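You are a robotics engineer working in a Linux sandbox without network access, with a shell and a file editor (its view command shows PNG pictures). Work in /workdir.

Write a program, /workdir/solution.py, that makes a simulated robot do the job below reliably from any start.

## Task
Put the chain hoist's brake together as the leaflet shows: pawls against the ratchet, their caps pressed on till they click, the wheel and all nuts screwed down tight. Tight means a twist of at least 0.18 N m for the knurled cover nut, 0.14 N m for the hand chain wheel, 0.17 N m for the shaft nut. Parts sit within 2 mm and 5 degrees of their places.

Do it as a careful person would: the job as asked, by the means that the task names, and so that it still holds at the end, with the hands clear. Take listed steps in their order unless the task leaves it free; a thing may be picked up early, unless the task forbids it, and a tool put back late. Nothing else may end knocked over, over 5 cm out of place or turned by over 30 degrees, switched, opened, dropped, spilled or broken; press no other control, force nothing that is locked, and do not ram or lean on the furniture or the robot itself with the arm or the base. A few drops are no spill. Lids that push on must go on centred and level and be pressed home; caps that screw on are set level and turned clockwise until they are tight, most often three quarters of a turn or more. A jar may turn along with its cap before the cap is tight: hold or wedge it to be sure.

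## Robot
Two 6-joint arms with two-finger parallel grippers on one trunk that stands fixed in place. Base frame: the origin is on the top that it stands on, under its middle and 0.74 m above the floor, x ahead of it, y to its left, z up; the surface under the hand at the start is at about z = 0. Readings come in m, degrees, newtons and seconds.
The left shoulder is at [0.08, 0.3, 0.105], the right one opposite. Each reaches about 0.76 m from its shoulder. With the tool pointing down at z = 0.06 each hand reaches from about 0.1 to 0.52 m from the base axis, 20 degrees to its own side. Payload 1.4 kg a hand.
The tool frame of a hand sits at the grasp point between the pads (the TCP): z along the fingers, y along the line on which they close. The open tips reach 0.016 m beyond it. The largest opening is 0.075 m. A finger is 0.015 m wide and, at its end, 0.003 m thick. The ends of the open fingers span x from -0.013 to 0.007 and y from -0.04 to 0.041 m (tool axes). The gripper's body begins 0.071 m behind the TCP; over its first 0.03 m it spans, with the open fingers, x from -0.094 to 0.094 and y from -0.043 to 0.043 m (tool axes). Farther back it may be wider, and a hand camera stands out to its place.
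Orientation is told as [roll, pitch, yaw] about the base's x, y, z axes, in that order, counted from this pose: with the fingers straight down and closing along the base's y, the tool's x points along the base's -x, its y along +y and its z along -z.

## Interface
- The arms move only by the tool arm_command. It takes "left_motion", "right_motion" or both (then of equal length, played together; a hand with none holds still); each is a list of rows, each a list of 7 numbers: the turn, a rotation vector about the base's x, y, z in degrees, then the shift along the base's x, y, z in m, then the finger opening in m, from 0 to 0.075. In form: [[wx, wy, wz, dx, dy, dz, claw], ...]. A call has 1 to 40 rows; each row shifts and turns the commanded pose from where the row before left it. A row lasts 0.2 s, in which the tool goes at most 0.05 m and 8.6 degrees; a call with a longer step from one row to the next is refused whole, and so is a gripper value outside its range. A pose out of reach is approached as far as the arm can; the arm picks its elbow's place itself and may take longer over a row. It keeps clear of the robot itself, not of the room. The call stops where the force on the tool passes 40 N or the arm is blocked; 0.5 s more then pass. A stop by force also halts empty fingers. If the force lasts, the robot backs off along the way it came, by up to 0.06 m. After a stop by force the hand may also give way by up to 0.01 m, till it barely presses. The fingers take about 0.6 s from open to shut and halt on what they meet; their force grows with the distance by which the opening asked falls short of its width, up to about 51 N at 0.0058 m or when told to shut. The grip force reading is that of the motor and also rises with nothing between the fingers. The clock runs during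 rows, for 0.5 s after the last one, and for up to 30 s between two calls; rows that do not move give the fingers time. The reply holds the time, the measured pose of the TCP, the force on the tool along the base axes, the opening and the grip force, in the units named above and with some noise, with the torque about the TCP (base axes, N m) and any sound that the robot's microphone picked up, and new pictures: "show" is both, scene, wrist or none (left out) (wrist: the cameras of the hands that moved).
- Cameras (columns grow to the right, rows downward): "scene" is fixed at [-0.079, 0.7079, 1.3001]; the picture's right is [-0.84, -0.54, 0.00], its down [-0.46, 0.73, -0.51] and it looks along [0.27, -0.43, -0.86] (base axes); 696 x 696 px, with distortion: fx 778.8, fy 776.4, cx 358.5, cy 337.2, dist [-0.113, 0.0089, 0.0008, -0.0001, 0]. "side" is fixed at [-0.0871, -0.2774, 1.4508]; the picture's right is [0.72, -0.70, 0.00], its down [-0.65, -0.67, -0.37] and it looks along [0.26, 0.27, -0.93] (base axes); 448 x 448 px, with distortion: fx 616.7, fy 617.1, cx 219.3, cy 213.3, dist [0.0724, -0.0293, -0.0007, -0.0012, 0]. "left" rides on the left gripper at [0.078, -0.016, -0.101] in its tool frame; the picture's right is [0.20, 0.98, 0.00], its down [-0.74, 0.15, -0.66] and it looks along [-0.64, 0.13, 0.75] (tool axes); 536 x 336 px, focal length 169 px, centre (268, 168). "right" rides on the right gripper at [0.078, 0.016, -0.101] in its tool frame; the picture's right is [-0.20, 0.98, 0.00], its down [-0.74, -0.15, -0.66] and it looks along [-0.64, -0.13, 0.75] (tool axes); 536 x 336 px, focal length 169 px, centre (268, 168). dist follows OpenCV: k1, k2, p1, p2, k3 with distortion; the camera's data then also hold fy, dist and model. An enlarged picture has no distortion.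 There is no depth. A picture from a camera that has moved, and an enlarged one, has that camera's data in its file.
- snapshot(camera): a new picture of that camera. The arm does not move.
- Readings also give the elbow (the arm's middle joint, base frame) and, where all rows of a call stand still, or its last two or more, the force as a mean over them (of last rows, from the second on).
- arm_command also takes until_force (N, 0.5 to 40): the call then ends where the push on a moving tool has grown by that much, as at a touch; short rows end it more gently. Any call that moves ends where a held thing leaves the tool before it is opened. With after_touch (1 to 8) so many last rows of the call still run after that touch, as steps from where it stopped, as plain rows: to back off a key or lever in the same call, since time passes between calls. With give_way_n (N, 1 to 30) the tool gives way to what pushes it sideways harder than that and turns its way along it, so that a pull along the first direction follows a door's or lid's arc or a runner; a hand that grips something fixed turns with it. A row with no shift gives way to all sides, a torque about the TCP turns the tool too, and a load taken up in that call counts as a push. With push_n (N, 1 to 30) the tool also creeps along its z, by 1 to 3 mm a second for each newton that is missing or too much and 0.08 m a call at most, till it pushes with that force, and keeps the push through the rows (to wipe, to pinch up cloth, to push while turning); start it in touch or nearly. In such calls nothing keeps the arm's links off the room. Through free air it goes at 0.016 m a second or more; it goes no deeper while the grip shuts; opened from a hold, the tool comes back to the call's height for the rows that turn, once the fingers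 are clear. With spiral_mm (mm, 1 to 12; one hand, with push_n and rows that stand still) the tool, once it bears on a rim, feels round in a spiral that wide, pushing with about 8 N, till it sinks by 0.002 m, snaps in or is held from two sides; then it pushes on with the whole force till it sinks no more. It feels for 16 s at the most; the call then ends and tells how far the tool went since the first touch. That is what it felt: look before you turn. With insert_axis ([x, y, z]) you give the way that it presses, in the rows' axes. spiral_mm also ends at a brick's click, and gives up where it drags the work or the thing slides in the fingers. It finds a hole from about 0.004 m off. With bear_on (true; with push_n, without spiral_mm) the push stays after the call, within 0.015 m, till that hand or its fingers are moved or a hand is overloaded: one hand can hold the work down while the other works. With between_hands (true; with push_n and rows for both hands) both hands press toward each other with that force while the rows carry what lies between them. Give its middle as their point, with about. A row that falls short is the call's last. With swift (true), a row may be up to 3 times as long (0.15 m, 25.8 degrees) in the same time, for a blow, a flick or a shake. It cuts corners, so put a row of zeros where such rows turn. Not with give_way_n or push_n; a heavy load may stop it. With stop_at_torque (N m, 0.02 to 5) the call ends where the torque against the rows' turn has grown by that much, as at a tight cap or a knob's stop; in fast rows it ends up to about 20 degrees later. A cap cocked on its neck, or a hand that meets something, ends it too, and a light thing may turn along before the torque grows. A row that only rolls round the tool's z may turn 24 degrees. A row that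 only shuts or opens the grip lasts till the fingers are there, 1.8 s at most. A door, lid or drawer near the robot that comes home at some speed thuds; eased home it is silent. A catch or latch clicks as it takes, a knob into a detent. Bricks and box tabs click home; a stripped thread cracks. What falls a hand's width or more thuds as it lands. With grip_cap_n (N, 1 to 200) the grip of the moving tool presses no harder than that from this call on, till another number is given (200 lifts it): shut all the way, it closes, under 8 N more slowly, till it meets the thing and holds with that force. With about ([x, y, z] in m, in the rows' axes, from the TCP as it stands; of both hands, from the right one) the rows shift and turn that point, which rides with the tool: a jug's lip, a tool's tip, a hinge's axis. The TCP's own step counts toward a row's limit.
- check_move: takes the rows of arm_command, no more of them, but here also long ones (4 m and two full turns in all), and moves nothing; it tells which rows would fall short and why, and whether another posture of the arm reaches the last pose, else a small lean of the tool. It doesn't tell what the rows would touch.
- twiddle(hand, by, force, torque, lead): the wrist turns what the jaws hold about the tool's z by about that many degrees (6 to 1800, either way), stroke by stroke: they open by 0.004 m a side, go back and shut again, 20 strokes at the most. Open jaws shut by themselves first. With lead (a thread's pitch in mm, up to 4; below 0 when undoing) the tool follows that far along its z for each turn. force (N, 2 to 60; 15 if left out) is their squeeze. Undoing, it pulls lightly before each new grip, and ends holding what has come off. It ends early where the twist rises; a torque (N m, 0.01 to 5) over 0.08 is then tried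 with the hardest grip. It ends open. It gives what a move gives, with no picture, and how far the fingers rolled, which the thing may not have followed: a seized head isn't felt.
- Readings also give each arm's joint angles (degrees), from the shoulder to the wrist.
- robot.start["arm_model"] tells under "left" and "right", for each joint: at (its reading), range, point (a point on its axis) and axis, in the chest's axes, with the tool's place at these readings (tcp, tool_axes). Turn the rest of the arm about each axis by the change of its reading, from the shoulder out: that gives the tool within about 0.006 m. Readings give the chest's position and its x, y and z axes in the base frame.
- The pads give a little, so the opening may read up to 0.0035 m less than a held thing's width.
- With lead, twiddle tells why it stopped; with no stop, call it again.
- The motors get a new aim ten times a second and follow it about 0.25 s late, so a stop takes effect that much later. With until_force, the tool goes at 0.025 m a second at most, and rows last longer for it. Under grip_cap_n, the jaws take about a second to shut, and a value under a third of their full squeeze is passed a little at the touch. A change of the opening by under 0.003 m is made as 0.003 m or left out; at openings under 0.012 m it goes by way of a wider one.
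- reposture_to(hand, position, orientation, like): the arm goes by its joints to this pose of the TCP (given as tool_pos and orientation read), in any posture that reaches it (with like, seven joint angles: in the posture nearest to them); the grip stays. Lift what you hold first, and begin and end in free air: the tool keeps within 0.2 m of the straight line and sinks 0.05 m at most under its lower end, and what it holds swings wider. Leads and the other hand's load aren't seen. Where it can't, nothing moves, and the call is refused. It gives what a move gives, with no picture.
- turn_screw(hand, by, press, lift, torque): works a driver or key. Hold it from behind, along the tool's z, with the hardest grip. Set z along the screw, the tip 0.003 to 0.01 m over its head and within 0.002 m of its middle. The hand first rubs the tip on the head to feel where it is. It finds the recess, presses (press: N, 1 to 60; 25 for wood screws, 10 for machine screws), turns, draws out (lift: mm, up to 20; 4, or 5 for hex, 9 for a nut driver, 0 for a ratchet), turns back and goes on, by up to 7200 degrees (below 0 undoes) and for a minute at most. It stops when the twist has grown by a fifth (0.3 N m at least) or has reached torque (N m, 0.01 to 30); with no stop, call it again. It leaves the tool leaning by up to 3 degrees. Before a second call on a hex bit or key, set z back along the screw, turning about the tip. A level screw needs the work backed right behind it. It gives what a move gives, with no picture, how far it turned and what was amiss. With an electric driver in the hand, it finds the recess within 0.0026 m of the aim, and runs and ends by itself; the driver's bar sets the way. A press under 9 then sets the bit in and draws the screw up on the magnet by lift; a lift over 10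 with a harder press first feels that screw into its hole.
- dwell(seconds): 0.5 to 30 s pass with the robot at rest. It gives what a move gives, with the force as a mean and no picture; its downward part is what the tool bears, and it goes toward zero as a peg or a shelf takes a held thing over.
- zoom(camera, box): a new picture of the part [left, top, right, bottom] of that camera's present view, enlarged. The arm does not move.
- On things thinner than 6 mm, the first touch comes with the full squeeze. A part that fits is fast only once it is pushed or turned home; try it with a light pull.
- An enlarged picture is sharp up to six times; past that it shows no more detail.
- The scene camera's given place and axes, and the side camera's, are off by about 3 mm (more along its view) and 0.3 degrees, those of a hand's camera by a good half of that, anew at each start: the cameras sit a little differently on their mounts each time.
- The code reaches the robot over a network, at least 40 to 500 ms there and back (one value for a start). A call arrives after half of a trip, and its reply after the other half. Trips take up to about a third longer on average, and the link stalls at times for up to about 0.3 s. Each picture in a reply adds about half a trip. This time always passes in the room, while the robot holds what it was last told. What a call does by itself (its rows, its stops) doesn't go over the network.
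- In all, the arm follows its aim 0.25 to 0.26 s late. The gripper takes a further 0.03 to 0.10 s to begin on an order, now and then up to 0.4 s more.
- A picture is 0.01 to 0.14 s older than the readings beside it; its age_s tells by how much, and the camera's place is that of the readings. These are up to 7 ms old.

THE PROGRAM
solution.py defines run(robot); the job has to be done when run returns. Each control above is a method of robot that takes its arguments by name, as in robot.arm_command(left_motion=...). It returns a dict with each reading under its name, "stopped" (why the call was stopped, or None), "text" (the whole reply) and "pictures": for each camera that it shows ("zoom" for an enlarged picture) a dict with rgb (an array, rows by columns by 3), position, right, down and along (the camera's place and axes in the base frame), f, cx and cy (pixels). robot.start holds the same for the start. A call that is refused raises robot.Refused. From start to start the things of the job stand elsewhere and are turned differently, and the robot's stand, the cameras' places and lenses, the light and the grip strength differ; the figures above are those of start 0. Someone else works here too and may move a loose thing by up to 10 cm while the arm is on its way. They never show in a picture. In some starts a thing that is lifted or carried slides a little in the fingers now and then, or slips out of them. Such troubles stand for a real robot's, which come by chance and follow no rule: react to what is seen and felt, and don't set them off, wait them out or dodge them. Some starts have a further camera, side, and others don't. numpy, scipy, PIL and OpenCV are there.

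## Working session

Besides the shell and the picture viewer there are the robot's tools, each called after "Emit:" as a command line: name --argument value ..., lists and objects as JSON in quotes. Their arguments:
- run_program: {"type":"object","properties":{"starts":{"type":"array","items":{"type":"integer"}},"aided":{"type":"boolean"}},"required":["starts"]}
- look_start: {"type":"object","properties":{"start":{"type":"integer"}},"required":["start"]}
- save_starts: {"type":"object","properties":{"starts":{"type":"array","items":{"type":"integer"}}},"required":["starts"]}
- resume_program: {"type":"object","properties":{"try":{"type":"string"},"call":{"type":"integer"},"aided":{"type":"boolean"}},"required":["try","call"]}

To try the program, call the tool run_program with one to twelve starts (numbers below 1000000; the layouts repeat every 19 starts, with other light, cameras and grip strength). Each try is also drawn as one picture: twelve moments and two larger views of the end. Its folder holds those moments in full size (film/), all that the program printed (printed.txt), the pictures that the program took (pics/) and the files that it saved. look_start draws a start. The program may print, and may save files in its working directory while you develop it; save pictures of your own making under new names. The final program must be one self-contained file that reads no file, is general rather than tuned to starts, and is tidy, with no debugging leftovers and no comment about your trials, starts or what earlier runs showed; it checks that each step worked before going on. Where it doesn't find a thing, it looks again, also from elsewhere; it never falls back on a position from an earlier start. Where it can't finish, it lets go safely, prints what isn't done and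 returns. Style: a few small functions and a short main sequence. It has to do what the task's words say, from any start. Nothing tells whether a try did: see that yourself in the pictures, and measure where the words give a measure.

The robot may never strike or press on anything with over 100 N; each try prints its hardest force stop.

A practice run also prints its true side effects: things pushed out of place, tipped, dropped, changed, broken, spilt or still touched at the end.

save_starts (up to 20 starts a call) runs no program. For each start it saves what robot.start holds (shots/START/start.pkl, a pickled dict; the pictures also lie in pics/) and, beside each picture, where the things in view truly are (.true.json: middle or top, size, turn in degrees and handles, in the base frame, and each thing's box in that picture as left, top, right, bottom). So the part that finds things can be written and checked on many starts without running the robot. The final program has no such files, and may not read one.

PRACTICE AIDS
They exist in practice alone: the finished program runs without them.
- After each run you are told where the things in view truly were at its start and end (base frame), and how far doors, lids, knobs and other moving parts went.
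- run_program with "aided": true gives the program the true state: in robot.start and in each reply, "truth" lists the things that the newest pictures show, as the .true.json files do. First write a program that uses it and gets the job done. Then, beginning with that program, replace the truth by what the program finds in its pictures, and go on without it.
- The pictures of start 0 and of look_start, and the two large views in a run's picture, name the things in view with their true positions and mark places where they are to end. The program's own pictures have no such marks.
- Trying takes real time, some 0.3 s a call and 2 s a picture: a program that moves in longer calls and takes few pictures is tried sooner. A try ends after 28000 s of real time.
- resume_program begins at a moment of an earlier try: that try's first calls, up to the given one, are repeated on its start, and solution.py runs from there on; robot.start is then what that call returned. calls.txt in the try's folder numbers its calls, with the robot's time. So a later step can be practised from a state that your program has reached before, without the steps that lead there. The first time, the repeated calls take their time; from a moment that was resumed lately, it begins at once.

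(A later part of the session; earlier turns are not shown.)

```bash
cd /workdir; cat src/d_arm.py src/e_plan.py
```

```text
# ---------------------------------------------------------------- one arm

OPEN = 75
STIFFNESS = 3
BACKLASH = np.array([.16, .07, .07, .06, .08, .04])
TIP = np.array([7, 0, 16])
PAD = np.vstack([np.linspace((7, 0, -4), TIP), np.linspace(TIP, (-5, 0, 16)), np.linspace((-5, 0, 16), (-22, 0, -4))])
FINGER = np.array([(6, 15, 3), (-6, 15, 3), (6, -12, 7.6), (-29, -12, 5),
                   (7, -62, 27), (-72, -62, 20), (7, -82, 27), (-72, -82, 20)])


def hand_solids(width):
    """Corners of the two fingers and of their rail, in the tool's frame."""
    fingers = [[(x, s * (width / 2 + y), z) for x, z, thickness in FINGER for y in (0, thickness)] for s in (1, -1)]
    rail = list(itertools.product((-96, 10), (-46, 46), (-63, -100)))
    return [np.array(corners, float) for corners in (*fingers, rail)]


class Arm:
    """Takes and gives true poses. The errors of joints, foot, camera mount and sag are learnt from pictures."""

    def __init__(self, robot, side):
        self.robot, self.side = robot, side
        self.outward = 1 if side == "left" else -1
        self.foot = shift(60, 300 * self.outward)
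        self.errors = np.r_[np.zeros(6), 0, -0.8, 0, 0, 0, -1.5, np.zeros(6), 0.25, 0.3, 0]
        self.doubt = np.diag(np.square([1, .7, .7, 4, 3, 4, .4, .4, .1, 15, 10, 3,
                                        .2, .2, .2, 1.5, 1.5, 1.5, .4, .4, .3]))
        self.motors, self.lag, self.heard, self.caution = None, np.zeros(6), "", 0
        self.note(robot.start)
        self.command, self.opening = self.reading, OPEN
        self.picture = robot.start["pictures"][side]
        self.mount = inv(self.reading) @ camera_pose(self.picture)

    @property
    def neighbour(self):
        """The room that the other arm takes up when it is parked."""
        return Prism(rectangle(50, 200, 62, -485 * self.outward), 0, 420)

    def note(self, reply):
        rotation = Rotation.from_euler("xyz", reply[self.side + "_orientation"], degrees=True).as_rotvec(degrees=True)
        self.reading = twist([*rotation, *1000 * np.array(reply[self.side + "_tool_pos"])]) @ DOWN
        self.take_up(solve(inv(self.foot) @ self.reading))
        self.width = 1000 * reply[self.side + "_width"]
        self.squeeze, self.reply = reply[self.side + "_finger_force"], reply
        self.heard += "".join(line for line in reply["text"].splitlines() if "heard" in line)

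    def take_up(self, motors):
        """Keeps track of how the links trail their motors within the backlash."""
        if self.motors is not None:
            self.lag = np.clip(self.lag - (motors - self.motors), -BACKLASH, BACKLASH)
        self.motors = motors

    @staticmethod
    def slack(joints, errors):
        """By how much the joints stand off their readings."""
        upper, fore, hand = np.radians(np.moveaxis(np.cumsum(joints[..., 1:4], -1), -1, 0))
        at_wrist = np.sin(hand)
        at_elbow = np.sin(fore) + 0.3 * at_wrist
        loads = np.stack([at_elbow + 1.2 * np.sin(upper), at_elbow, at_wrist], -1)
        return errors[:6] + np.insert(loads * errors[18:], [0, 3, 3], 0, -1)

    def frames(self, motors, errors=None):
        errors = self.errors if errors is None else errors
        foot = self.foot @ twist(errors[6:12])
        return [foot @ frame for frame in chain(motors + self.slack(motors, errors))]

    def motors_for(self, tool):
        joints = solve(inv(self.foot @ twist(self.errors[6:12])) @ tool)
        return joints - self.slack(joints - self.slack(joints, self.errors), self.errors)

    @property
    def tool(self):
        return self.frames(self.motors + self.lag)[-1]

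    def camera(self, errors=None):
        errors = self.errors if errors is None else errors
        return self.frames(self.motors + self.lag, errors)[-1] @ twist(errors[12:18]) @ self.mount

    def learn(self, view, found, truth, spread):
        """Corrects the errors from the sighting of a thing whose pose is known to within the spread."""
        seen, errors = inv(view.pose) @ found.pose, self.errors
        self.doubt[9:12, 9:12] += 0.3 ** 2 * np.eye(3)
        noise = inv(found.certainty + 1e-4 * np.eye(6)) + np.diag(np.square(spread))
        for _ in range(3):
            trials = errors + np.vstack([np.zeros(len(errors)), 0.01 * np.eye(len(errors))])
            misses = np.array([untwist(inv(self.camera(trial) @ seen) @ truth) for trial in trials])
            slopes = (misses[1:] - misses[0]).T / 0.01
            gain = self.doubt @ slopes.T @ inv(slopes @ self.doubt @ slopes.T + noise)
            errors = self.errors - gain @ (misses[0] + slopes @ (self.errors - errors))
        self.errors, self.doubt = errors, self.doubt - gain @ slopes @ self.doubt

    def find_fingers(self):
        """Corrects the camera's mount from where it sees the fingertips."""
        view = self.look(apply(self.tool, np.array([0, 0, 3.0])), 38)
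        view.screens = []
        found = best_fit(finger_outlines(self.width), [view], self.tool, [.15, .15, .15, 2, 2, 2])
        if found.score > 0.5:
            self.mount = inv(found.pose) @ self.tool @ self.mount
            self.doubt[15:18, 15:18] = 0.3 ** 2 * np.eye(3)
        return found.score > 0.5

    def screens(self):
        return [ConvexHull(apply(self.tool, corners)).equations - [0, 0, 0, 1.5] for corners in hand_solids(self.width)]

    def bulk(self):
        """Rough screens for the whole arm."""
        joints = [frame[:3, 3] for frame in self.frames(self.motors)[:4]] + [apply(self.tool, np.array([-44, 0, -90.0]))]
        cube = np.array(list(itertools.product((-36, 36), repeat=3)))
        return [ConvexHull(np.vstack([a + cube, b + cube])).equations for a, b in zip(joints, joints[1:])] + self.screens()

    def look(self, point, radius):
        """An enlarged picture of what lies around a point."""
        picture = enlarge(self.robot, self.side, View(self.picture, self.camera()), point, radius)
        return View(picture, self.camera(), self.screens())

    def aim(self):
        """The true pose that the present command stands for."""
        return self.frames(solve(inv(self.foot) @ self.command))[-1]

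    def can_reach(self, poses, margin=1):
        return leeway(self.motors_for(poses)) > margin

    def is_allowed(self, pose):
        step = difference(self.command, self.foot @ chain(self.motors_for(pose))[-1]) / 6
        reply = self.robot.check_move(**{self.side + "_motion": [[*step[:3], *step[3:] / 1000, 0.03]] * 6})
        return "no clear posture" not in reply["text"]

    def run(self, path, pace=35, swing=7.5, opening=None, **options):
        """Moves along a path of joint readings, by at most pace mm and swing degrees a row."""
        path = np.vstack([solve(inv(self.foot) @ self.command), path])
        tools = chain(path)[-1]
        steps = difference(tools[:-1], tools[1:])
        time = np.cumsum([0, *np.maximum(norm(steps[:, :3], axis=1) / swing, norm(steps[:, 3:], axis=1) / pace)])
        ticks = np.linspace(0, time[-1], int(time[-1]) + 2)
        tools = self.foot @ chain(np.column_stack([np.interp(ticks, time, joint) for joint in path.T]))[-1]
        self.command = tools[-1]
        if np.ptp(path, axis=0).max() > 10:
            self.take_up(path[int(0.85 * (len(path) - 1))])
        free = self.play(difference(tools[:-1], tools[1:]), opening, **options)
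        if norm(difference(self.command, self.reading)[3:]) > 18 + 0.05 * norm(steps[:, 3:], axis=1).sum():
            self.command, self.caution = self.reading, min(12, self.caution + 6)
            raise Trouble(f"the {self.side} arm is kept from its way")
        return free

    def play(self, steps, opening=None, **options):
        """Sends rows of turns and shifts, and tells whether they ran to their end."""
        self.opening = self.opening if opening is None else float(np.clip(opening, 0, OPEN))
        rows = [[*step[:3], *step[3:] / 1000, self.opening / 1000] for step in steps]
        for first in range(0, len(rows), 40):
            self.note(self.robot.arm_command(**{self.side + "_motion": rows[first:first + 40]}, **options))
            if self.reply["stopped"]:
                self.command = self.reading
                return False
        return True

    def follow(self, poses, **options):
        motors = self.motors_for(poses)
        if leeway(motors).min() < -1.5:
            raise Trouble(f"the {self.side} arm cannot reach there")
        return self.run(motors, **options)

    def move(self, pose, **options):
        """Moves the tool along a straight line."""
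        start = self.aim()
        step = difference(start, pose)
        return self.follow(np.array([moved(start, step * t) for t in np.linspace(0, 1, 9)[1:]]), **options)

    def highest(self, pose, rise):
        """The pose raised by as much of the rise as the arm can manage."""
        poses = shift(z=np.linspace(0, rise, 21)) @ pose
        return poses[max(0, np.argmin([*self.can_reach(poses), False]) - 1)]

    def jaws(self, opening, **options):
        self.play(np.zeros((1, 6)), opening, **options)

    def bear_down(self, force, seconds=0.6, **options):
        rows = np.zeros((round(seconds / 0.2), 6))
        self.play(rows, push_n=force, insert_axis=[0, 0, -1], **options)
        self.command = shift(z=0 if self.reply["stopped"] else -force / STIFFNESS) @ self.reading

    def trim(self, gain):
        """Makes later moves take up the error that is left against the present aim."""
        self.command = moved(self.command, gain * difference(self.aim(), self.tool))

    def settle(self, pose, within=0.8):
        """Comes down to a pose in free air, each time by the same way, so that friction and backlash repeat."""
        for run_up in (1, 1.6, 2.2, 2.8):
            motors, above = self.motors_for(np.array([pose, self.highest(pose, 8)]))
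            self.run(above + run_up * np.sign(above - motors) * [.5, .5, 0, 0, .7, .7], pace=12)
            self.run(motors, pace=4)
            error = norm(difference(pose, self.tool)[3:])
            self.trim(0.7 if error > 1.5 else 0.5)
            if error < within:
                return
        if error > 6:
            raise Trouble(f"the {self.side} arm does not get to where it is sent")


def enlarge(robot, camera, whole, point, radius, distortion=(0, 0)):
    """Zooms in on a point, given the camera's whole view."""
    at = shift(*point[:3])
    offset = (whole.pixels(at[:3, 3]) - whole.lens[:2, 2]) / whole.lens.diagonal()[:2]
    offset *= 1 + distortion[0] * (offset @ offset) + distortion[1] * (offset @ offset) ** 2
    half = whole.size / 2 * np.clip(2 * radius * whole.scale(at) / whole.size[1], 1 / 6, 1)
    middle = np.clip(offset * whole.lens.diagonal()[:2] + whole.lens[:2, 2], half, whole.size - half)
    box = [int(round(side)) for side in (*middle - half, *middle + half)]
    return robot.zoom(camera=camera, box=box)["pictures"]["zoom"]


# ---------------------------------------------------------------- planning

TILTS = np.r_[-40:1:10, 5:46:5]
MARGIN = 6
FEET = (300, -300)
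ROBOT = [rod(50, 0, 60, -5), rod(22, 0, 900, -55), *(rod(40, 0, 160, 60, y) for y in FEET)]
KEEP_OUT = [rod(48, 0, 93, -8), rod(42, 0, 900, -62), *(rod(52, 0, 160, 60, y) for y in FEET),
            *(Prism(hull(rectangle(33, 117, 60, y), rectangle(44, 90, 60, y)), 0, 62) for y in FEET)]


def finger_balls():
    """Balls (x, y, z, radius) that fill one finger whose pad lies at y = 0."""
    balls = []
    for z in (13.5, 10, 6, 2, -3, -8, -14, -21, -28, -36, -45, -55, -66, -77):
        front = np.interp(-z, [-15, 62, 63], [-6, -72, -72])
        radius = np.interp(-z, [-15, 12, 62], [1.5, 3.8, 13])
        count = int((6 - front - 2 * radius) / (1.5 * radius + 1.5)) + 2
        balls += [(x, radius, z, radius) for x in np.linspace(front + radius, 6.5 - radius, count)]
    return np.array(balls)


def body_balls():
    rail = [(x, y, -86, 14) for x in np.linspace(-82, -2, 5) for y in np.linspace(-33, 33, 4)]
    guides = [(x, y, -70, 9) for x in (-88, -76) for y in (-36, -18, 0, 18, 36)]
    motor = [(-44, 0, z, 36) for z in (-125, -150, -175)]
    bracket = [(x, 0, -128 + (x + 12) * 0.15, 16) for x in np.linspace(-12, 70, 6)]
    return np.array(rail + guides + motor + bracket + [(88, y, -111, 20) for y in (-14, 14)], float)


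FINGER_BALLS, BODY_BALLS = finger_balls(), body_balls()
FOREARM_BALLS = np.linspace([0, 0, 30], [FOREARM[0], 0, FOREARM[1]], 6)
WRIST_BALLS = np.array([(0, 0, -WRIST / 2), (0, 0, -WRIST), (35, 0, -WRIST)])


def hand_balls(opening):
    finger = FINGER_BALLS + [0, opening / 2, 0, 0]
    return np.vstack([finger, finger * [1, -1, 1, 1], BODY_BALLS])


def load_balls(kind, grasp):
    """Balls along the lower edges of a held part, in the tool's frame."""
    points = np.vstack([np.insert(s.rim[::3], 2, s.bottom + 2, 1) for s in kind.room])
    return np.insert(apply(inv(grasp), np.vstack([points, [0, 0, 2]])), 3, 2, 1)


def clearance(centres, radii, solids, enough=30):
    """The least gap between the solids and a set of balls, for each of many such sets."""
    points, radii = centres.reshape(-1, 3), np.broadcast_to(radii, centres.shape[:-1]).ravel()
    gaps = np.full(len(points), float(enough))
    low, (x, y) = points[:, 2] - radii - enough, points[:, :2].T.copy()
    for solid in solids:
        near = np.flatnonzero((low < solid.top) & (np.abs(x - solid.middle[0]) < solid.radius + enough + radii))
        near = near[np.abs(y[near] - solid.middle[1]) < solid.radius + enough + radii[near]]
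        gaps[near] = np.minimum(gaps[near], solid.distance(points[near]) - radii[near])
    return gaps.reshape(centres.shape[:-1]).min(-1)


def link_balls(frames):
    return np.concatenate([apply(frames[1], FOREARM_BALLS), apply(frames[2], WRIST_BALLS)], 1)


def self_clearance(arm, motors, balls):
    """By how much the arm stays out of the room that the robot keeps round itself, going by its readings."""
    frames = [arm.foot @ frame for frame in chain(motors)]
    centres = apply(frames[-1], balls[:, :3])
    off_upper_arm = apply(inv(frames[0]), centres)
    off_upper_arm[..., 2] -= off_upper_arm[..., 2].clip(-60, UPPER_ARM)
    return np.min([(norm(off_upper_arm, axis=-1) - balls[:, 3] - 36).min(-1), clearance(centres, balls[:, 3], KEEP_OUT, 40),
                   clearance(link_balls(frames), 40, KEEP_OUT[:2], 40)], 0)


def grasp_poses(kind):
    """The tool's poses in the part's frame, by tilt and side, with the pads centred on the part at its grip level."""
    hands = turn("y", -TILTS) @ DOWN
    x, _, z = np.moveaxis(apply(hands, PAD), -1, 0)
    touching = np.where(z < z.min(1, keepdims=True) + kind.level - kind.tips, x, np.nan)
    hands = shift(-(np.nanmin(touching, 1) + np.nanmax(touching, 1)) / 2, 0, kind.tips - z.min(1)) @ hands
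    return turn("z", kind.yaws) @ shift(kind.offsets) @ hands[:, None]


def awkwardness(arm, tools, rise, opening, solids):
    """A cost for going straight down from rise above to each tool pose; infinite where that cannot be done."""
    motors = arm.motors_for(tools)
    room = np.minimum(leeway(motors), leeway(arm.motors_for(shift(z=rise) @ tools)))
    cost, reached = np.full(room.shape, np.inf), room > 2
    if reached.any():
        balls = hand_balls(opening)
        centres = apply(tools[reached], balls[:, :3])
        gap = clearance(centres, balls[:, 3] + (balls[:, 2] < -5) * 1.5, [*solids, arm.neighbour], 10)
        heights = centres[..., 2] - balls[:, 3]
        gap = np.minimum(gap, heights[:, balls[:, 2] < -50].min(1) - 4) * (heights.min(1) > -0.5)
        body = self_clearance(arm, motors[reached], balls) + 8
        strain = 8 / room[reached] + np.abs(motors[reached, 4:]).sum(1) / 200 + (35 - body).clip(0) / 10
        strain += (90 - motors[reached, 2]).clip(0) / 50
        cost[reached] = np.where(np.minimum(gap, body) > 0, 4 / (gap.clip(0) + 1) + strain, np.inf)
    return cost


def picking(arm, kind, pose, solids):
    """The cost of each grasp of a lying part. The fingertips may touch what it lies on."""
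    tools = shift(z=max(0, 2.5 - kind.tips)) @ pose @ grasp_poses(kind)
    costs = awkwardness(arm, tools, 30, min(OPEN, kind.width + 2 * MARGIN), solids)
    return costs + np.square((TILTS[:, None] - 22) / 15) + (TILTS[:, None] > 40) + np.abs(kind.offsets) / 5


@dataclass
class Carry:
    """An arm with a part, the tool's pose in the part's frame, the pose in which the part is let go, and how far
    the hand can turn it there."""
    cost: float
    arm: Arm
    part: Part
    grasp: np.ndarray
    goal: np.ndarray
    sweep: int = 0

    @property
    def pose(self):
        return self.arm.tool @ inv(self.grasp)

    @property
    def height(self):
        return self.pose[2, 3] - self.goal[2, 3]

    @property
    def yaw(self):
        return yaw_of(inv(self.goal) @ self.pose)

    @property
    def held(self):
        return -4 < self.arm.width - self.part.kind.width < 3.5 and self.arm.opening == 0 and self.arm.squeeze > 10

    def tool(self, height, yaw=0):
        """The tool's pose with the part above its goal and turned."""
        return shift(z=height) @ self.goal @ turn("z", yaw) @ self.grasp


def carries(arms, part, solids, goal, rise=30, sweeps=(0,)):
    """The ways to take a part to a goal in one grip, best first.

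    The part comes down on the goal from rise above it, and can there be turned clockwise by one of the sweeps.
    """
    kind = part.kind
    grasps = grasp_poses(kind)
    goals = goal @ turn("z", np.arange(0, 360, kind.period or 10))
    ends = shift(z=max(0, 0.5 - kind.tips)) @ goals[:, None, None] @ (grasps if kind.period else grasps[:, :1])
    opening, found = kind.width + (3 if any(sweeps) else 1) * MARGIN, []
    for arm in arms:
        taking, landing = picking(arm, kind, part.pose, solids), awkwardness(arm, ends, rise, opening, solids)
        turning = awkwardness(arm, ends, 20, opening, solids) if any(sweeps) else landing
        for sweep in sweeps:
            placing = np.max([landing, *(np.roll(turning, k, 0) for k in range(sweep // 10 + 1))], 0)
            costs = taking + placing.min(0) + (sweeps[0] - sweep) / 10
            for tilt, yaw in np.argwhere(np.isfinite(costs)):
                like = yaw if kind.period else 0
                end = goals[placing[:, tilt, like].argmin()] @ turn("z", kind.yaws[like] - kind.yaws[yaw])
                found.append(Carry(costs[tilt, yaw], arm, part, grasps[tilt, yaw], end, sweep))
    return sorted(found, key=lambda carry: carry.cost)


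def free_spots(kind, solids, count):
    """Poses on the table with room round a part."""
    spots = shift(*random.uniform((200, -420), (480, 420), (600, 2)).T) @ turn("z", random.uniform(0, 360, 600))
    return spots[clearance(apply(spots, kind.footprint), 0, solids, 40) > 35][:count]


def relays(arms, part, solids, goal, rise, sweeps):
    """Carries to free places on the table from which the goal is easy to reach, best first."""
    found = []
    for spot in free_spots(part.kind, solids, 80):
        for onward in carries(arms, Part(part.kind, spot), solids, goal, rise, sweeps)[:1]:
            for carry in carries(arms, part, solids, spot):
                carry.cost += onward.cost + norm(spot[:3, 3] - part.pose[:3, 3]) / 300
                found.append(carry)
    return sorted(found, key=lambda carry: carry.cost)


def turnovers(arms, part, solids):
    """Ways to grip a part that lies on its side or back and to let it go more upright, best first."""
    kind, place, found = part.kind, part.kind.place(part.pose), []
    if lean_of(part.pose) < 45:
        return found
    x, y, z = (part.pose @ turn("z", kind.yaws if kind.period else np.arange(0, 360, 10)))[:, :3, 1].T
    middle = (inv(place) @ part.pose @ shift(z=kind.height / 2))[2, 3]
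    yaws = np.unique(np.degrees(np.arctan2(-x, y))[np.abs(z) < np.abs(z).min() + 0.15].round(-1))
    tools = place @ grasp_poses(replace(kind, yaws=yaws, level=middle + 2, tips=max(1, middle - 5), offsets=0))
    spots, drops = free_spots(kind, solids, 30)[:, None, None], np.array([[1], [10], [20]])
    for arm in arms:
        taking = awkwardness(arm, tools, 30, min(OPEN, kind.width + 2 * MARGIN), solids)
        for tilt, yaw in [(t, k) for t, row in enumerate(taking) for k in row.argsort()[:2] if np.isfinite(row[k])]:
            grasp = inv(part.pose) @ tools[tilt, yaw]
            ends = turn("y", np.arange(-70, 56, 5)) @ DOWN @ inv(grasp)
            ends = ends[lean_of(ends).argsort()[:8]]
            falls_back = lean_of(ends) > (105 if 90 in kind.falls else 82)
            goals = spots @ shift(z=drops - kind.lowest(ends)) @ ends
            costs = awkwardness(arm, goals @ grasp, 25, kind.width + MARGIN, solids)
            costs += lean_of(ends) / 3 + 15 * falls_back + drops / 5
            found.append(Carry(taking[tilt, yaw] + costs.min(), arm, part, grasp, goals.reshape(-1, 4, 4)[costs.argmin()]))
    return sorted((carry for carry in found if np.isfinite(carry.cost)), key=lambda carry: carry.cost)


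def viewpoints(arms, middle, radius, solids):
    """Arms and tool poses for a close look at what lies round a point, clearest first and a little shuffled."""
    tools = shift(*middle) @ turn("z", np.arange(0, 360, 20)[:, None, None]) @ turn("y", [[-5], [-20], [-35]]) @ DOWN
    tools, found = (shift(z=np.array([55, 90, 140])) @ tools).reshape(-1, 4, 4), []
    ring = np.insert(circle(radius, *middle[:2], corners=12), 2, middle[2], 1)
    screens = [solid.planes for solid in solids if solid.top > middle[2]]
    for arm in arms:
        for cost, tool in zip(awkwardness(arm, shift(z=-15) @ tools, 15, OPEN, solids), tools):
            if np.isfinite(cost):
                eye = (tool @ arm.mount)[:3, 3]
                covered = np.any([hidden(ring, eye, planes) for planes in screens], 0).mean()
                found.append((cost + 10 * covered + norm(eye - middle) / 40 + 1.5 * random.random(), arm, tool))
    return [view[1:] for view in sorted(found, key=lambda view: view[0])]


def pulls(arms, part, solids):
    """Ways to hook the fingertips behind a part and pull it to where it can be gripped, best first."""
    kind, found = part.kind, []
    hands = shift(z=min(7, kind.height / 2)) @ turn("y", -TILTS[TILTS >= 0]) @ DOWN @ shift(*-TIP)
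    for yaw, length in itertools.product(range(0, 360, 15), (60, 100)):
        grasps = turn("z", yaw) @ shift(reach_of(kind, yaw) + np.array([[8], [16], [24]])) @ hands
        grasps = grasps.reshape(-1, 4, 4)
        ways = turn("z", yaw) @ shift(-np.linspace(length / 4, length, 4)) @ turn("z", -yaw)
        poses, opening = part.pose @ ways, kind.width / 2
        if clearance(apply(poses, kind.footprint), 0, solids).min() > 8:
            onward = min(picking(arm, kind, poses[-2], solids).min() for arm in arms)
            for arm in arms:
                costs = (onward + awkwardness(arm, part.pose @ grasps, 30, opening, solids + part.solids())
                         + awkwardness(arm, poses[-1] @ grasps, 30, opening, solids))
                found.append(Carry(costs.min(), arm, part, grasps[costs.argmin()], poses[-1]))
    return sorted((carry for carry in found if np.isfinite(carry.cost)), key=lambda carry: carry.cost)


def reach_of(kind, yaw):
    """How far a part's outline lies from its middle in a direction."""
    ahead, aside, _ = apply(turn("z", -yaw), kind.footprint).T
    return ahead[np.abs(aside) < kind.width / 4 + 5].max()


def path_gaps(arm, path, balls, solids):
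    frames = arm.frames(path)
    centres = apply(frames[-1], balls[:, :3])
    return np.min([clearance(centres, balls[:, 3], solids), clearance(link_balls(frames), 52, solids),
                   (centres[..., 2] - balls[:, 3]).min(1) - 20, self_clearance(arm, path, balls) + 5 - arm.caution], 0)


def plan_path(arm, goal, balls, solids, laden):
    """Joint readings that lead to the goal by a short way with room to spare. A load is kept low."""
    ends, solids, room = np.array([arm.motors, goal]), [*solids, arm.neighbour], 18 if laden else 28
    end_gaps = path_gaps(arm, ends, balls, solids)

    def rated(knots):
        corners = [ends[0], *np.clip(knots, LOWEST + 2, HIGHEST - 2), ends[1]]
        legs = [np.linspace(a, b, int(np.abs(b - a).max() / 2.5) + 2)[1:] for a, b in zip(corners, corners[1:])]
        path = np.vstack([ends[:1], *legs])
        tools = chain(path)[-1]
        steps = norm(np.diff(tools[:, :3, 3], axis=0), axis=1) + 3 * norm(np.diff(path, axis=0), axis=1)
        travelled = np.cumsum(steps)
        wanted = np.minimum(end_gaps[0] - 1 + 0.25 * travelled, end_gaps[1] - 1 + 0.25 * (travelled[-1] - travelled))
        lack = (wanted.clip(None, room) - path_gaps(arm, path[1:], balls, solids)).clip(0)
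        return steps @ (1 + tools[1:, 2, 3] / (100 if laden else 400) + lack * (1 if laden else 0.5)) + 30 * lack.max(), lack.max(), knots, path[1:]

    straight = ends[0] + np.outer([0.15, 0.5, 0.85], ends[1] - ends[0])
    best = rated(straight)
    for attempt in range(400):
        if best[1] < 1 and (attempt > 250 if laden else attempt == 0 or attempt > 70):
            break
        if attempt < 6:
            knots = straight - [0, 7 * (attempt + 1), 0, 0, 0, 0]
        else:
            knots = best[2] + random.normal(size=(3, 6)) * random.choice([2, 5, 5 + attempt / 15]) * (random.random((3, 6)) < 0.4)
        best = min(best, rated(knots), key=lambda rating: rating[0])
    if best[1] > 10:
        raise Trouble(f"there is no free path for the {arm.side} arm")
    return best[3]
```

```bash
cd /workdir; cat src/e_seek.py src/f_bench.py src/g_survey.py
```

```text
# ---------------------------------------------------------------- seeking things in a whole picture

def grid(step, xs, ys=(-660, 660)):
    return shift(*(axis.ravel() for axis in np.meshgrid(np.arange(*xs, step), np.arange(*ys, step))))


def tints_of(view):
    logs = np.log(view.image + 8)
    return logs[..., ::2] - logs[..., 1:2]


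def resemblance(tints, tint):
    along, across = np.moveaxis(tints @ [[tint[0], tint[1]], [tint[1], -tint[0]]] / np.dot(tint, tint), -1, 0)
    return np.exp(-0.5 * ((along - 1) / 0.45) ** 2 - 0.5 * (across / 0.25) ** 2).astype(np.float32)


def lookup(image, pixels):
    columns, rows = np.moveaxis(np.round(pixels).astype(int), -1, 0)
    return image[rows.clip(0, image.shape[0] - 1), columns.clip(0, image.shape[1] - 1)]


class Overview:
    """A camera's whole picture. Things are first sought in it by colour, then checked in enlargements."""

    def __init__(self, robot, camera, picture, pose, screens):
        self.robot, self.camera, self.view = robot, camera, View(picture, pose)
        self.distortion = picture.get("dist", (0, 0))
        pixels = np.stack(np.meshgrid(*(np.arange(2, n, 4) for n in self.view.size)), -1)
        rays = np.insert((pixels - self.view.lens[:2, 2]) / self.view.lens.diagonal()[:2], 2, 1, -1)
        rays = rays.reshape(-1, 3) @ self.view.pose[:3, :3].T
        self.ground = self.view.pose[:3, 3] + rays * self.view.pose[2, 3] / (-rays[:, 2:]).clip(0.1)
        self.open = np.zeros(pixels.shape[:2], bool)
        self.open[1:-1, 1:-1] = True
        self.cover(screens)
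        table = self.view.pixels(grid(10, (100, 520), (-500, 500))[:, :3, 3])
        table = table[lookup(self.open, table / 4 - 0.5)]
        light = lookup(self.view.image, table).sum(1)
        self.table = np.median(lookup(tints_of(self.view), table[light >= np.median(light)]), 0)

    def cover(self, screens):
        for planes in screens:
            self.open[self.open] = ~hidden(self.ground[self.open.ravel()], self.view.pose[:3, 3], planes)
        self.view.screens += screens

    def colour(self, model, view, poses):
        """How much the model's faces have their tints, and its surroundings have not, for many poses."""
        tints, scores = tints_of(view) - self.table, []
        for solid in model:
            if solid.tint:
                image, middle = resemblance(tints, solid.tint), solid.face.mean(0)
                away = solid.face - middle
                around = middle + away * (1.5 + 6 / norm(away, axis=1, keepdims=True)) - [0, 0, min(middle[2], 13) / 2]
                inner, outer = apply(poses, solid.face), apply(poses, around)
                seen = lookup(self.open, self.view.pixels(inner) / 4 - 0.5)
                scores.append((seen * lookup(image, view.pixels(inner))).sum(1) / (0.7 * seen.sum(1) + 0.3 * len(away))
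                              - 0.6 * lookup(image, view.pixels(outer)).mean(1))
        return np.mean(scores, 0)

    def candidates(self, kind, places):
        """Poses at which a thing looks likely, best first."""
        poses, scores, corner = [], [], np.array([(0, 0, 0), (kind.radius * (kind.radius > 60), 0, 0)])
        for yaw in kind.turns:
            turned = places @ turn("z", yaw)
            colour = self.colour(kind.model, self.view, turned)
            best = np.argsort(-colour)[:len(turned) // 40 + 1]
            poses.append(turned[best])
            scores.append(0.7 * colour[best] + likeness(kind.model, self.view, turned[best], 1.5))
        poses, scores = np.concatenate(poses), np.concatenate(scores)
        while scores.max() > 0.15:
            pose = poses[scores.argmax()]
            yield pose
            scores[norm(apply(poses, corner) - apply(pose, corner), axis=2).max(1) < 12 + kind.radius / 4] = 0

    def find(self, kind, places, fallen=False):
        """The best fit of a thing that stands, or has fallen, near one of the places."""
        best, step = Fit(None), spacing(kind) + 1
        spread = [.1, .1, np.diff(kind.turns).min() / 1.5 if kind.radius > 60 else 120, step, step, .5]
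        middle = np.mean([solid.face.mean(0) for solid in kind.model if solid.tint], 0)
        for pose in itertools.islice(self.candidates(kind, places), 5):
            picture = enlarge(self.robot, self.camera, self.view, apply(pose, middle), 1.2 * kind.radius + 10,
                              self.distortion)
            view = View(picture, self.view.pose, self.view.screens)
            found = fallen_fit(kind, view, pose, step) if fallen else best_fit(kind.model, [view], pose, spread)
            edges = found.score
            trace("found", None, view, kind.model, found, pose, kind.name, self.camera, edges)
            if lean_of(found.pose) < 45:
                pose = shift(z=pose[2, 3] - found.pose[2, 3]) @ levelled(found.pose)
            found.score *= np.clip(0.4 + 2 * self.colour(kind.model, view, pose[None])[0], 0.3, 1)
            found.pose = found.pose if fallen else pose
            best = max(best, found, key=lambda f: f.score)
            if best.score > sure(kind):
                break
        return best


def spacing(kind):
    return np.clip(kind.radius / 8, 3, 10)


def sure(kind):
    """The score from which a thing counts as found. Small things have more look-alikes."""
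    return np.interp(kind.radius, [15, 130], [0.55, 0.33])


# ---------------------------------------------------------------- the bench and what the robot knows of it

class Bench:
    def __init__(self, robot):
        self.robot = robot
        self.arms = [Arm(robot, side) for side in ("left", "right")]
        self.parts, self.bad_grips, self.cameras = [], [], {}
        self.busy, self.carry = list(self.arms), None

    def all_of(self, kind):
        return [part for part in self.parts if part.kind is kind and not part.fitted]

    @property
    def hoist(self):
        return self.all_of(HOIST)[0].pose

    @property
    def clicked(self):
        return any(sound in arm.heard for arm in self.arms for sound in ("snap", "click"))

    def solids(self, without=None):
        return ROBOT + [solid for part in self.parts if part is not without for solid in part.solids()]

    def make_way(self, arm=None):
        """Parks all arms but this one."""
        for other in [other for other in self.busy if other is not arm]:
            parked = shift(90, 640 * other.outward, 140) @ turn("z", 85 * other.outward) @ turn("y", -12) @ DOWN
            self.drive(other, parked, OPEN)
            self.busy.remove(other)

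    def travel(self, arm, tool, opening=None):
        self.make_way(arm)
        self.busy = [arm]
        self.drive(arm, tool, opening)

    def drive(self, arm, tool, opening):
        """Takes the tool to a pose round all that is known."""
        balls = hand_balls(arm.width if opening is None else max(arm.width, opening))
        held = self.carry.part if self.carry and self.carry.arm is arm and self.carry.held else None
        if held:
            balls = np.vstack([balls, load_balls(held.kind, self.carry.grasp)])
        path = plan_path(arm, arm.motors_for(tool), balls, self.solids(held), held is not None)
        if not arm.run(path, opening=opening):
            raise Trouble(f"the {arm.side} arm was stopped on its way: {arm.reply['stopped']}")
        arm.command = arm.reading

    def first_allowed(self, options):
        """The first of the carries whose grip has not failed before and is clear of the robot itself, or None."""
        for carry in options:
            tool = carry.part.pose @ carry.grasp
            if not any(arm is carry.arm and norm(difference(bad, tool)) < 12 for arm, bad in self.bad_grips):
                self.make_way(carry.arm)
                if carry.arm.is_allowed(shift(*-10 * tool[:2, 3] / norm(tool[:2, 3])) @ tool):
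                    return carry
                self.bad_grips.append((carry.arm, tool))
        return None

    def gauge(self, arm, doubt=0.0, screens=()):
        """Corrects the arm's errors from a picture of the hoist. The parts on it have play, so they only guide."""
        middle = self.hoist @ shift(z=PLATE + 35)
        view = arm.look(middle[:3, 3], 85 + 60 * doubt)
        view.screens += screens
        fitted = [part for part in self.parts if part.fitted]
        frame = [solid.placed(inv(middle) @ self.hoist) for solid in MECHANISM]
        model = frame + [solid.placed(inv(middle) @ part.pose) for part in fitted for solid in part.kind.model]
        if doubt:
            found = best_fit(model, [view], middle, doubt * np.array([3, 3, 3, 10, 10, 10]), pivot=arm.tool)
        else:
            found = fit(model, [view], middle, [1, 1, 1, 3, 3, 3])
        trace("gauge", arm, view, model, found, middle)
        if found.score < 0.3:
            return False
        view.screens += [planes for part in fitted for planes in part.screens(0.8)]
        exact = fit(frame, [view], found.pose, [.1, .1, .1, .8, .8, .3], (0.6, 0.4, 0.25))
        trace("exact", arm, view, frame, exact, found.pose)
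        found.pose = exact.pose
        arm.learn(view, found, middle, [.1, .1, .1, .15, .15, .15])
        return True

    def calibrate(self, arm):
        """Looks at the hoist from three sides."""
        x, y, _ = self.hoist[:3, 3] - arm.foot[:3, 3]
        doubt = 1
        for side, tilt, height, back in ((0, 30, 230, 90), (40, 22, 210, 70), (-40, 22, 210, 70)):
            tools = (self.hoist @ turn("z", np.degrees(np.arctan2(y, x)) - yaw_of(self.hoist) + side)
                     @ shift(-back - np.arange(0, 200, 10), 0, height) @ turn("y", -tilt) @ DOWN)
            for tool in tools[arm.can_reach(tools)][:1]:
                self.travel(arm, tool, OPEN)
                if self.gauge(arm, doubt):
                    doubt = 0.25
        if doubt == 1:
            raise Trouble(f"the {arm.side} hand's camera does not recognise the hoist")

    def approach(self, part, pose):
        """Takes a hand to where its camera has a free view of a part in a pose, and gives its arm."""
        middle = apply(pose, np.array([0, 0, part.kind.height / 2]))
        solids = [*self.solids(part), rod(part.kind.radius, 0, middle[2], *middle[:2])]
        for arm, tool in viewpoints(self.arms, middle, min(part.kind.radius, 30), solids)[:1]:
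            self.travel(arm, tool, OPEN)
            return arm
        raise Trouble(f"the {part.kind.name} is out of reach")

    def close_view(self, arm, part, guess, doubt):
        view = arm.look(apply(guess, np.array([0, 0, part.kind.height / 2])), 0.8 * part.kind.radius + 6 + 2.2 * doubt)
        view.screens += [s.planes + [0, 0, 0, 0.3] for s in self.solids(part) if s.top > part.kind.lowest(guess) + 1]
        return view

    def examine(self, arm, part, guess, spread):
        """Fits a part's model to a close picture of where it is thought to be."""
        view = self.close_view(arm, part, guess, max(spread[3:]))
        found = best_fit(part.kind.model, [view], guess, spread)
        trace("held" if arm.opening == 0 else "sight", arm, view, part.kind.model, found, guess)
        return view, found

    def inspect(self, part):
        """Tells from near whether a part that has gone astray is where it seemed to be, and finds how it lies."""
        kind, arm = part.kind, self.approach(part, part.pose)
        for doubt in (10, 3):
            view = self.close_view(arm, part, part.pose, doubt + 2)
            found = fallen_fit(kind, view, kind.place(part.pose), doubt)
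            trace("inspect", arm, view, kind.model, found, part.pose, float(lean_of(found.pose)))
            if found.score < 0.3:
                return False
            part.pose = shift(z=max(0, -kind.lowest(found.pose))) @ found.pose
        return found.score > 0.45

    def sight(self, arm, part, doubt):
        """Finds a lying part near where it is thought to be. From one on a known level, the hand learns its height."""
        lean = 3 if part.astray else 0.5
        view, found = self.examine(arm, part, part.pose, [lean, lean, 1 + doubt, doubt, doubt, min(doubt, 2)])
        if found.score < 0.4:
            raise Trouble(f"the {part.kind.name} is not where it was")
        pose = found.pose
        if not part.astray:
            arm.learn(view, found, shift(z=part.pose[2, 3] - pose[2, 3]) @ levelled(pose), [.5, .5, 1e3, 1e3, 1e3, .3])
            pose, eye = arm.camera() @ inv(view.pose) @ pose, arm.camera()[:3, 3]
            pose = shift(*(part.pose[2, 3] - pose[2, 3]) / (pose[2, 3] - eye[2]) * (pose[:3, 3] - eye)) @ levelled(pose)
        part.pose = turned_like(pose, part.pose) if part.kind.round else pose

    def measure_grasp(self, carry):
        """Measures how the part lies in the hand, and tells whether it was seen there."""
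        for spread in ([3, 3, 5, 2, 2, 2], [12, 12, 12, 4, 4, 4]):
            found = self.examine(carry.arm, carry.part, carry.pose, spread)[1]
            if found.score > 0.4:
                pose = turned_like(found.pose, carry.pose) if carry.part.kind.round else found.pose
                carry.grasp = inv(pose) @ carry.arm.tool
                return True
        return False

    def check_grasp(self, carry):
        if not (carry.held and self.measure_grasp(carry)):
            raise Trouble(f"the {carry.part.kind.name} is not well in the hand")

    def find_on_pin(self, arm, carry, height, spread):
        """Looks for a part that has been let go over its seat. Gives its pose counted from there, or None."""
        part, goal = carry.part, carry.goal
        part.pose = turned_like(goal @ shift(z=height), part.pose)
        self.gauge(arm, screens=part.screens(1))
        found = self.examine(arm, part, part.pose, spread)[1]
        offset = inv(goal) @ found.pose
        trace(f"SEAT {found.score:.2f} {untwist(offset)}")
        if found.score < 0.4 or offset[2, 3] < -1.8 or norm(offset[:2, 3]) > 6:
            return None
        part.pose = goal @ shift(z=max(0, offset[2, 3])) @ turn("z", yaw_of(offset))
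        return offset


def trace(*details):
    pass


# ---------------------------------------------------------------- finding things

def overview_from(bench, camera, pose):
    picture = bench.robot.snapshot(camera=camera)["pictures"][camera]
    screens = [solid.planes for solid in ROBOT] + [planes for arm in bench.arms for planes in arm.bulk()]
    return Overview(bench.robot, camera, picture, pose, screens)


def fixed_overviews(bench):
    """Whole pictures of the fixed cameras, whose places are corrected by where they see the hoist."""
    for camera in ("scene", "side"):
        if camera in bench.robot.start["pictures"]:
            overview = overview_from(bench, camera, bench.cameras.get(camera))
            if camera not in bench.cameras and bench.all_of(HOIST):
                found, view = overview.find(HOIST, bench.hoist @ grid(10, (-20, 21), (-20, 21))), overview.view
                if found.score > sure(HOIST):
                    view.pose = bench.cameras[camera] = shift(*(bench.hoist - found.pose)[:3, 3]) @ view.pose
            yield overview


def overviews(bench):
    """Whole pictures: of the fixed cameras with the arms as they are and parked, then of the hands from ever more
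    places."""
    if bench.busy:
        yield from fixed_overviews(bench)
        bench.make_way()
    yield from fixed_overviews(bench)
    for swings in ((-60, 0), (-100, -30, 30)):
        for arm in bench.arms:
            for swing in swings:
                bench.travel(arm, arm.frames(np.array([swing * arm.outward, -25, 90, 84, 0, 0]))[-1], 0)
                yield overview_from(bench, arm.side, arm.camera())
            yield from fixed_overviews(bench)


def places(kind, taken):
    """Where a thing may stand on the table, if not at the places that are taken."""
    spots = grid(spacing(kind), (100, 760) if isinstance(kind, Fixture) else (-50, 680))
    for other in taken:
        spots = spots[norm(spots[:, :2, 3] - other.pose[:2, 3], axis=1) > (16 if other.kind is kind else 8)]
    return spots


def covers(parts):
    return [planes for part in parts for planes in part.screens(3)]


def seek(bench, kinds):
    """Looks from one place after another till things of these kinds are found. The best guesses fill the gaps."""
    missing, guesses = list(kinds), {}
    for overview in overviews(bench):
        overview.cover(covers(bench.parts))
        for kind in list(missing):
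            found = overview.find(kind, places(kind, bench.all_of(kind)))
            if found.score > sure(kind):
                missing.remove(kind)
                new = [Part(kind, found.pose)] + [Part(k, found.pose @ pose) for k, pose in ON_REST if kind is REST]
                bench.parts += new
                overview.cover(covers(new))
            elif found.score > 0.6 * sure(kind):
                guesses.setdefault(kind, []).append(found)
        if not missing:
            return
    for kind in set(missing) - {REST}:
        unclaimed = [guess for guess in guesses.get(kind, [])
                     if all(norm(guess.pose[:2, 3] - part.pose[:2, 3]) > kind.radius for part in bench.parts)]
        if unclaimed:
            bench.parts.append(Part(kind, max(unclaimed, key=lambda guess: guess.score).pose))


def find_again(bench, part):
    """Looks for a part that has gone astray, ever farther from where it was, and also on top of other things."""
    kind, last = part.kind, part.pose[:2, 3]
    bench.carry, mistaken = None, []
    bench.make_way()
    bench.parts.remove(part)
    for reach, overview in zip(itertools.count(120, 60), overviews(bench)):
        spots = places(kind, mistaken + [other for other in bench.parts if isinstance(other.kind, Kind)])
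        spots = spots[norm(spots[:, :2, 3] - last, axis=1) < reach]
        for solid in bench.solids()[len(ROBOT):]:
            if solid.radius > 20 and solid.top < PLATE + 25:
                spots[solid.distance(spots[:, :3, 3]) < 0, 2, 3] = solid.top
        found = overview.find(kind, spots, fallen=True)
        if found.score > 0.6 * sure(kind):
            part = Part(kind, found.pose, astray=True)
            bench.parts.append(part)
            if bench.inspect(part):
                return
            mistaken.append(bench.parts.pop())
    raise Trouble(f"the {kind.name} is nowhere to be seen")


def survey(bench):
    """Finds the fixtures, gauges both arms against the hoist, and finds the loose parts."""
    for arm in bench.arms:
        arm.find_fingers()
    seek(bench, [HOIST, LEAFLET, REST])
    if not bench.all_of(HOIST):
        raise Trouble("the hoist is nowhere to be seen")
    for arm in bench.arms:
        bench.calibrate(arm)
    bench.make_way()
    seek(bench, ON_TABLE)
    trace("SURVEYED", None, None, bench)
```

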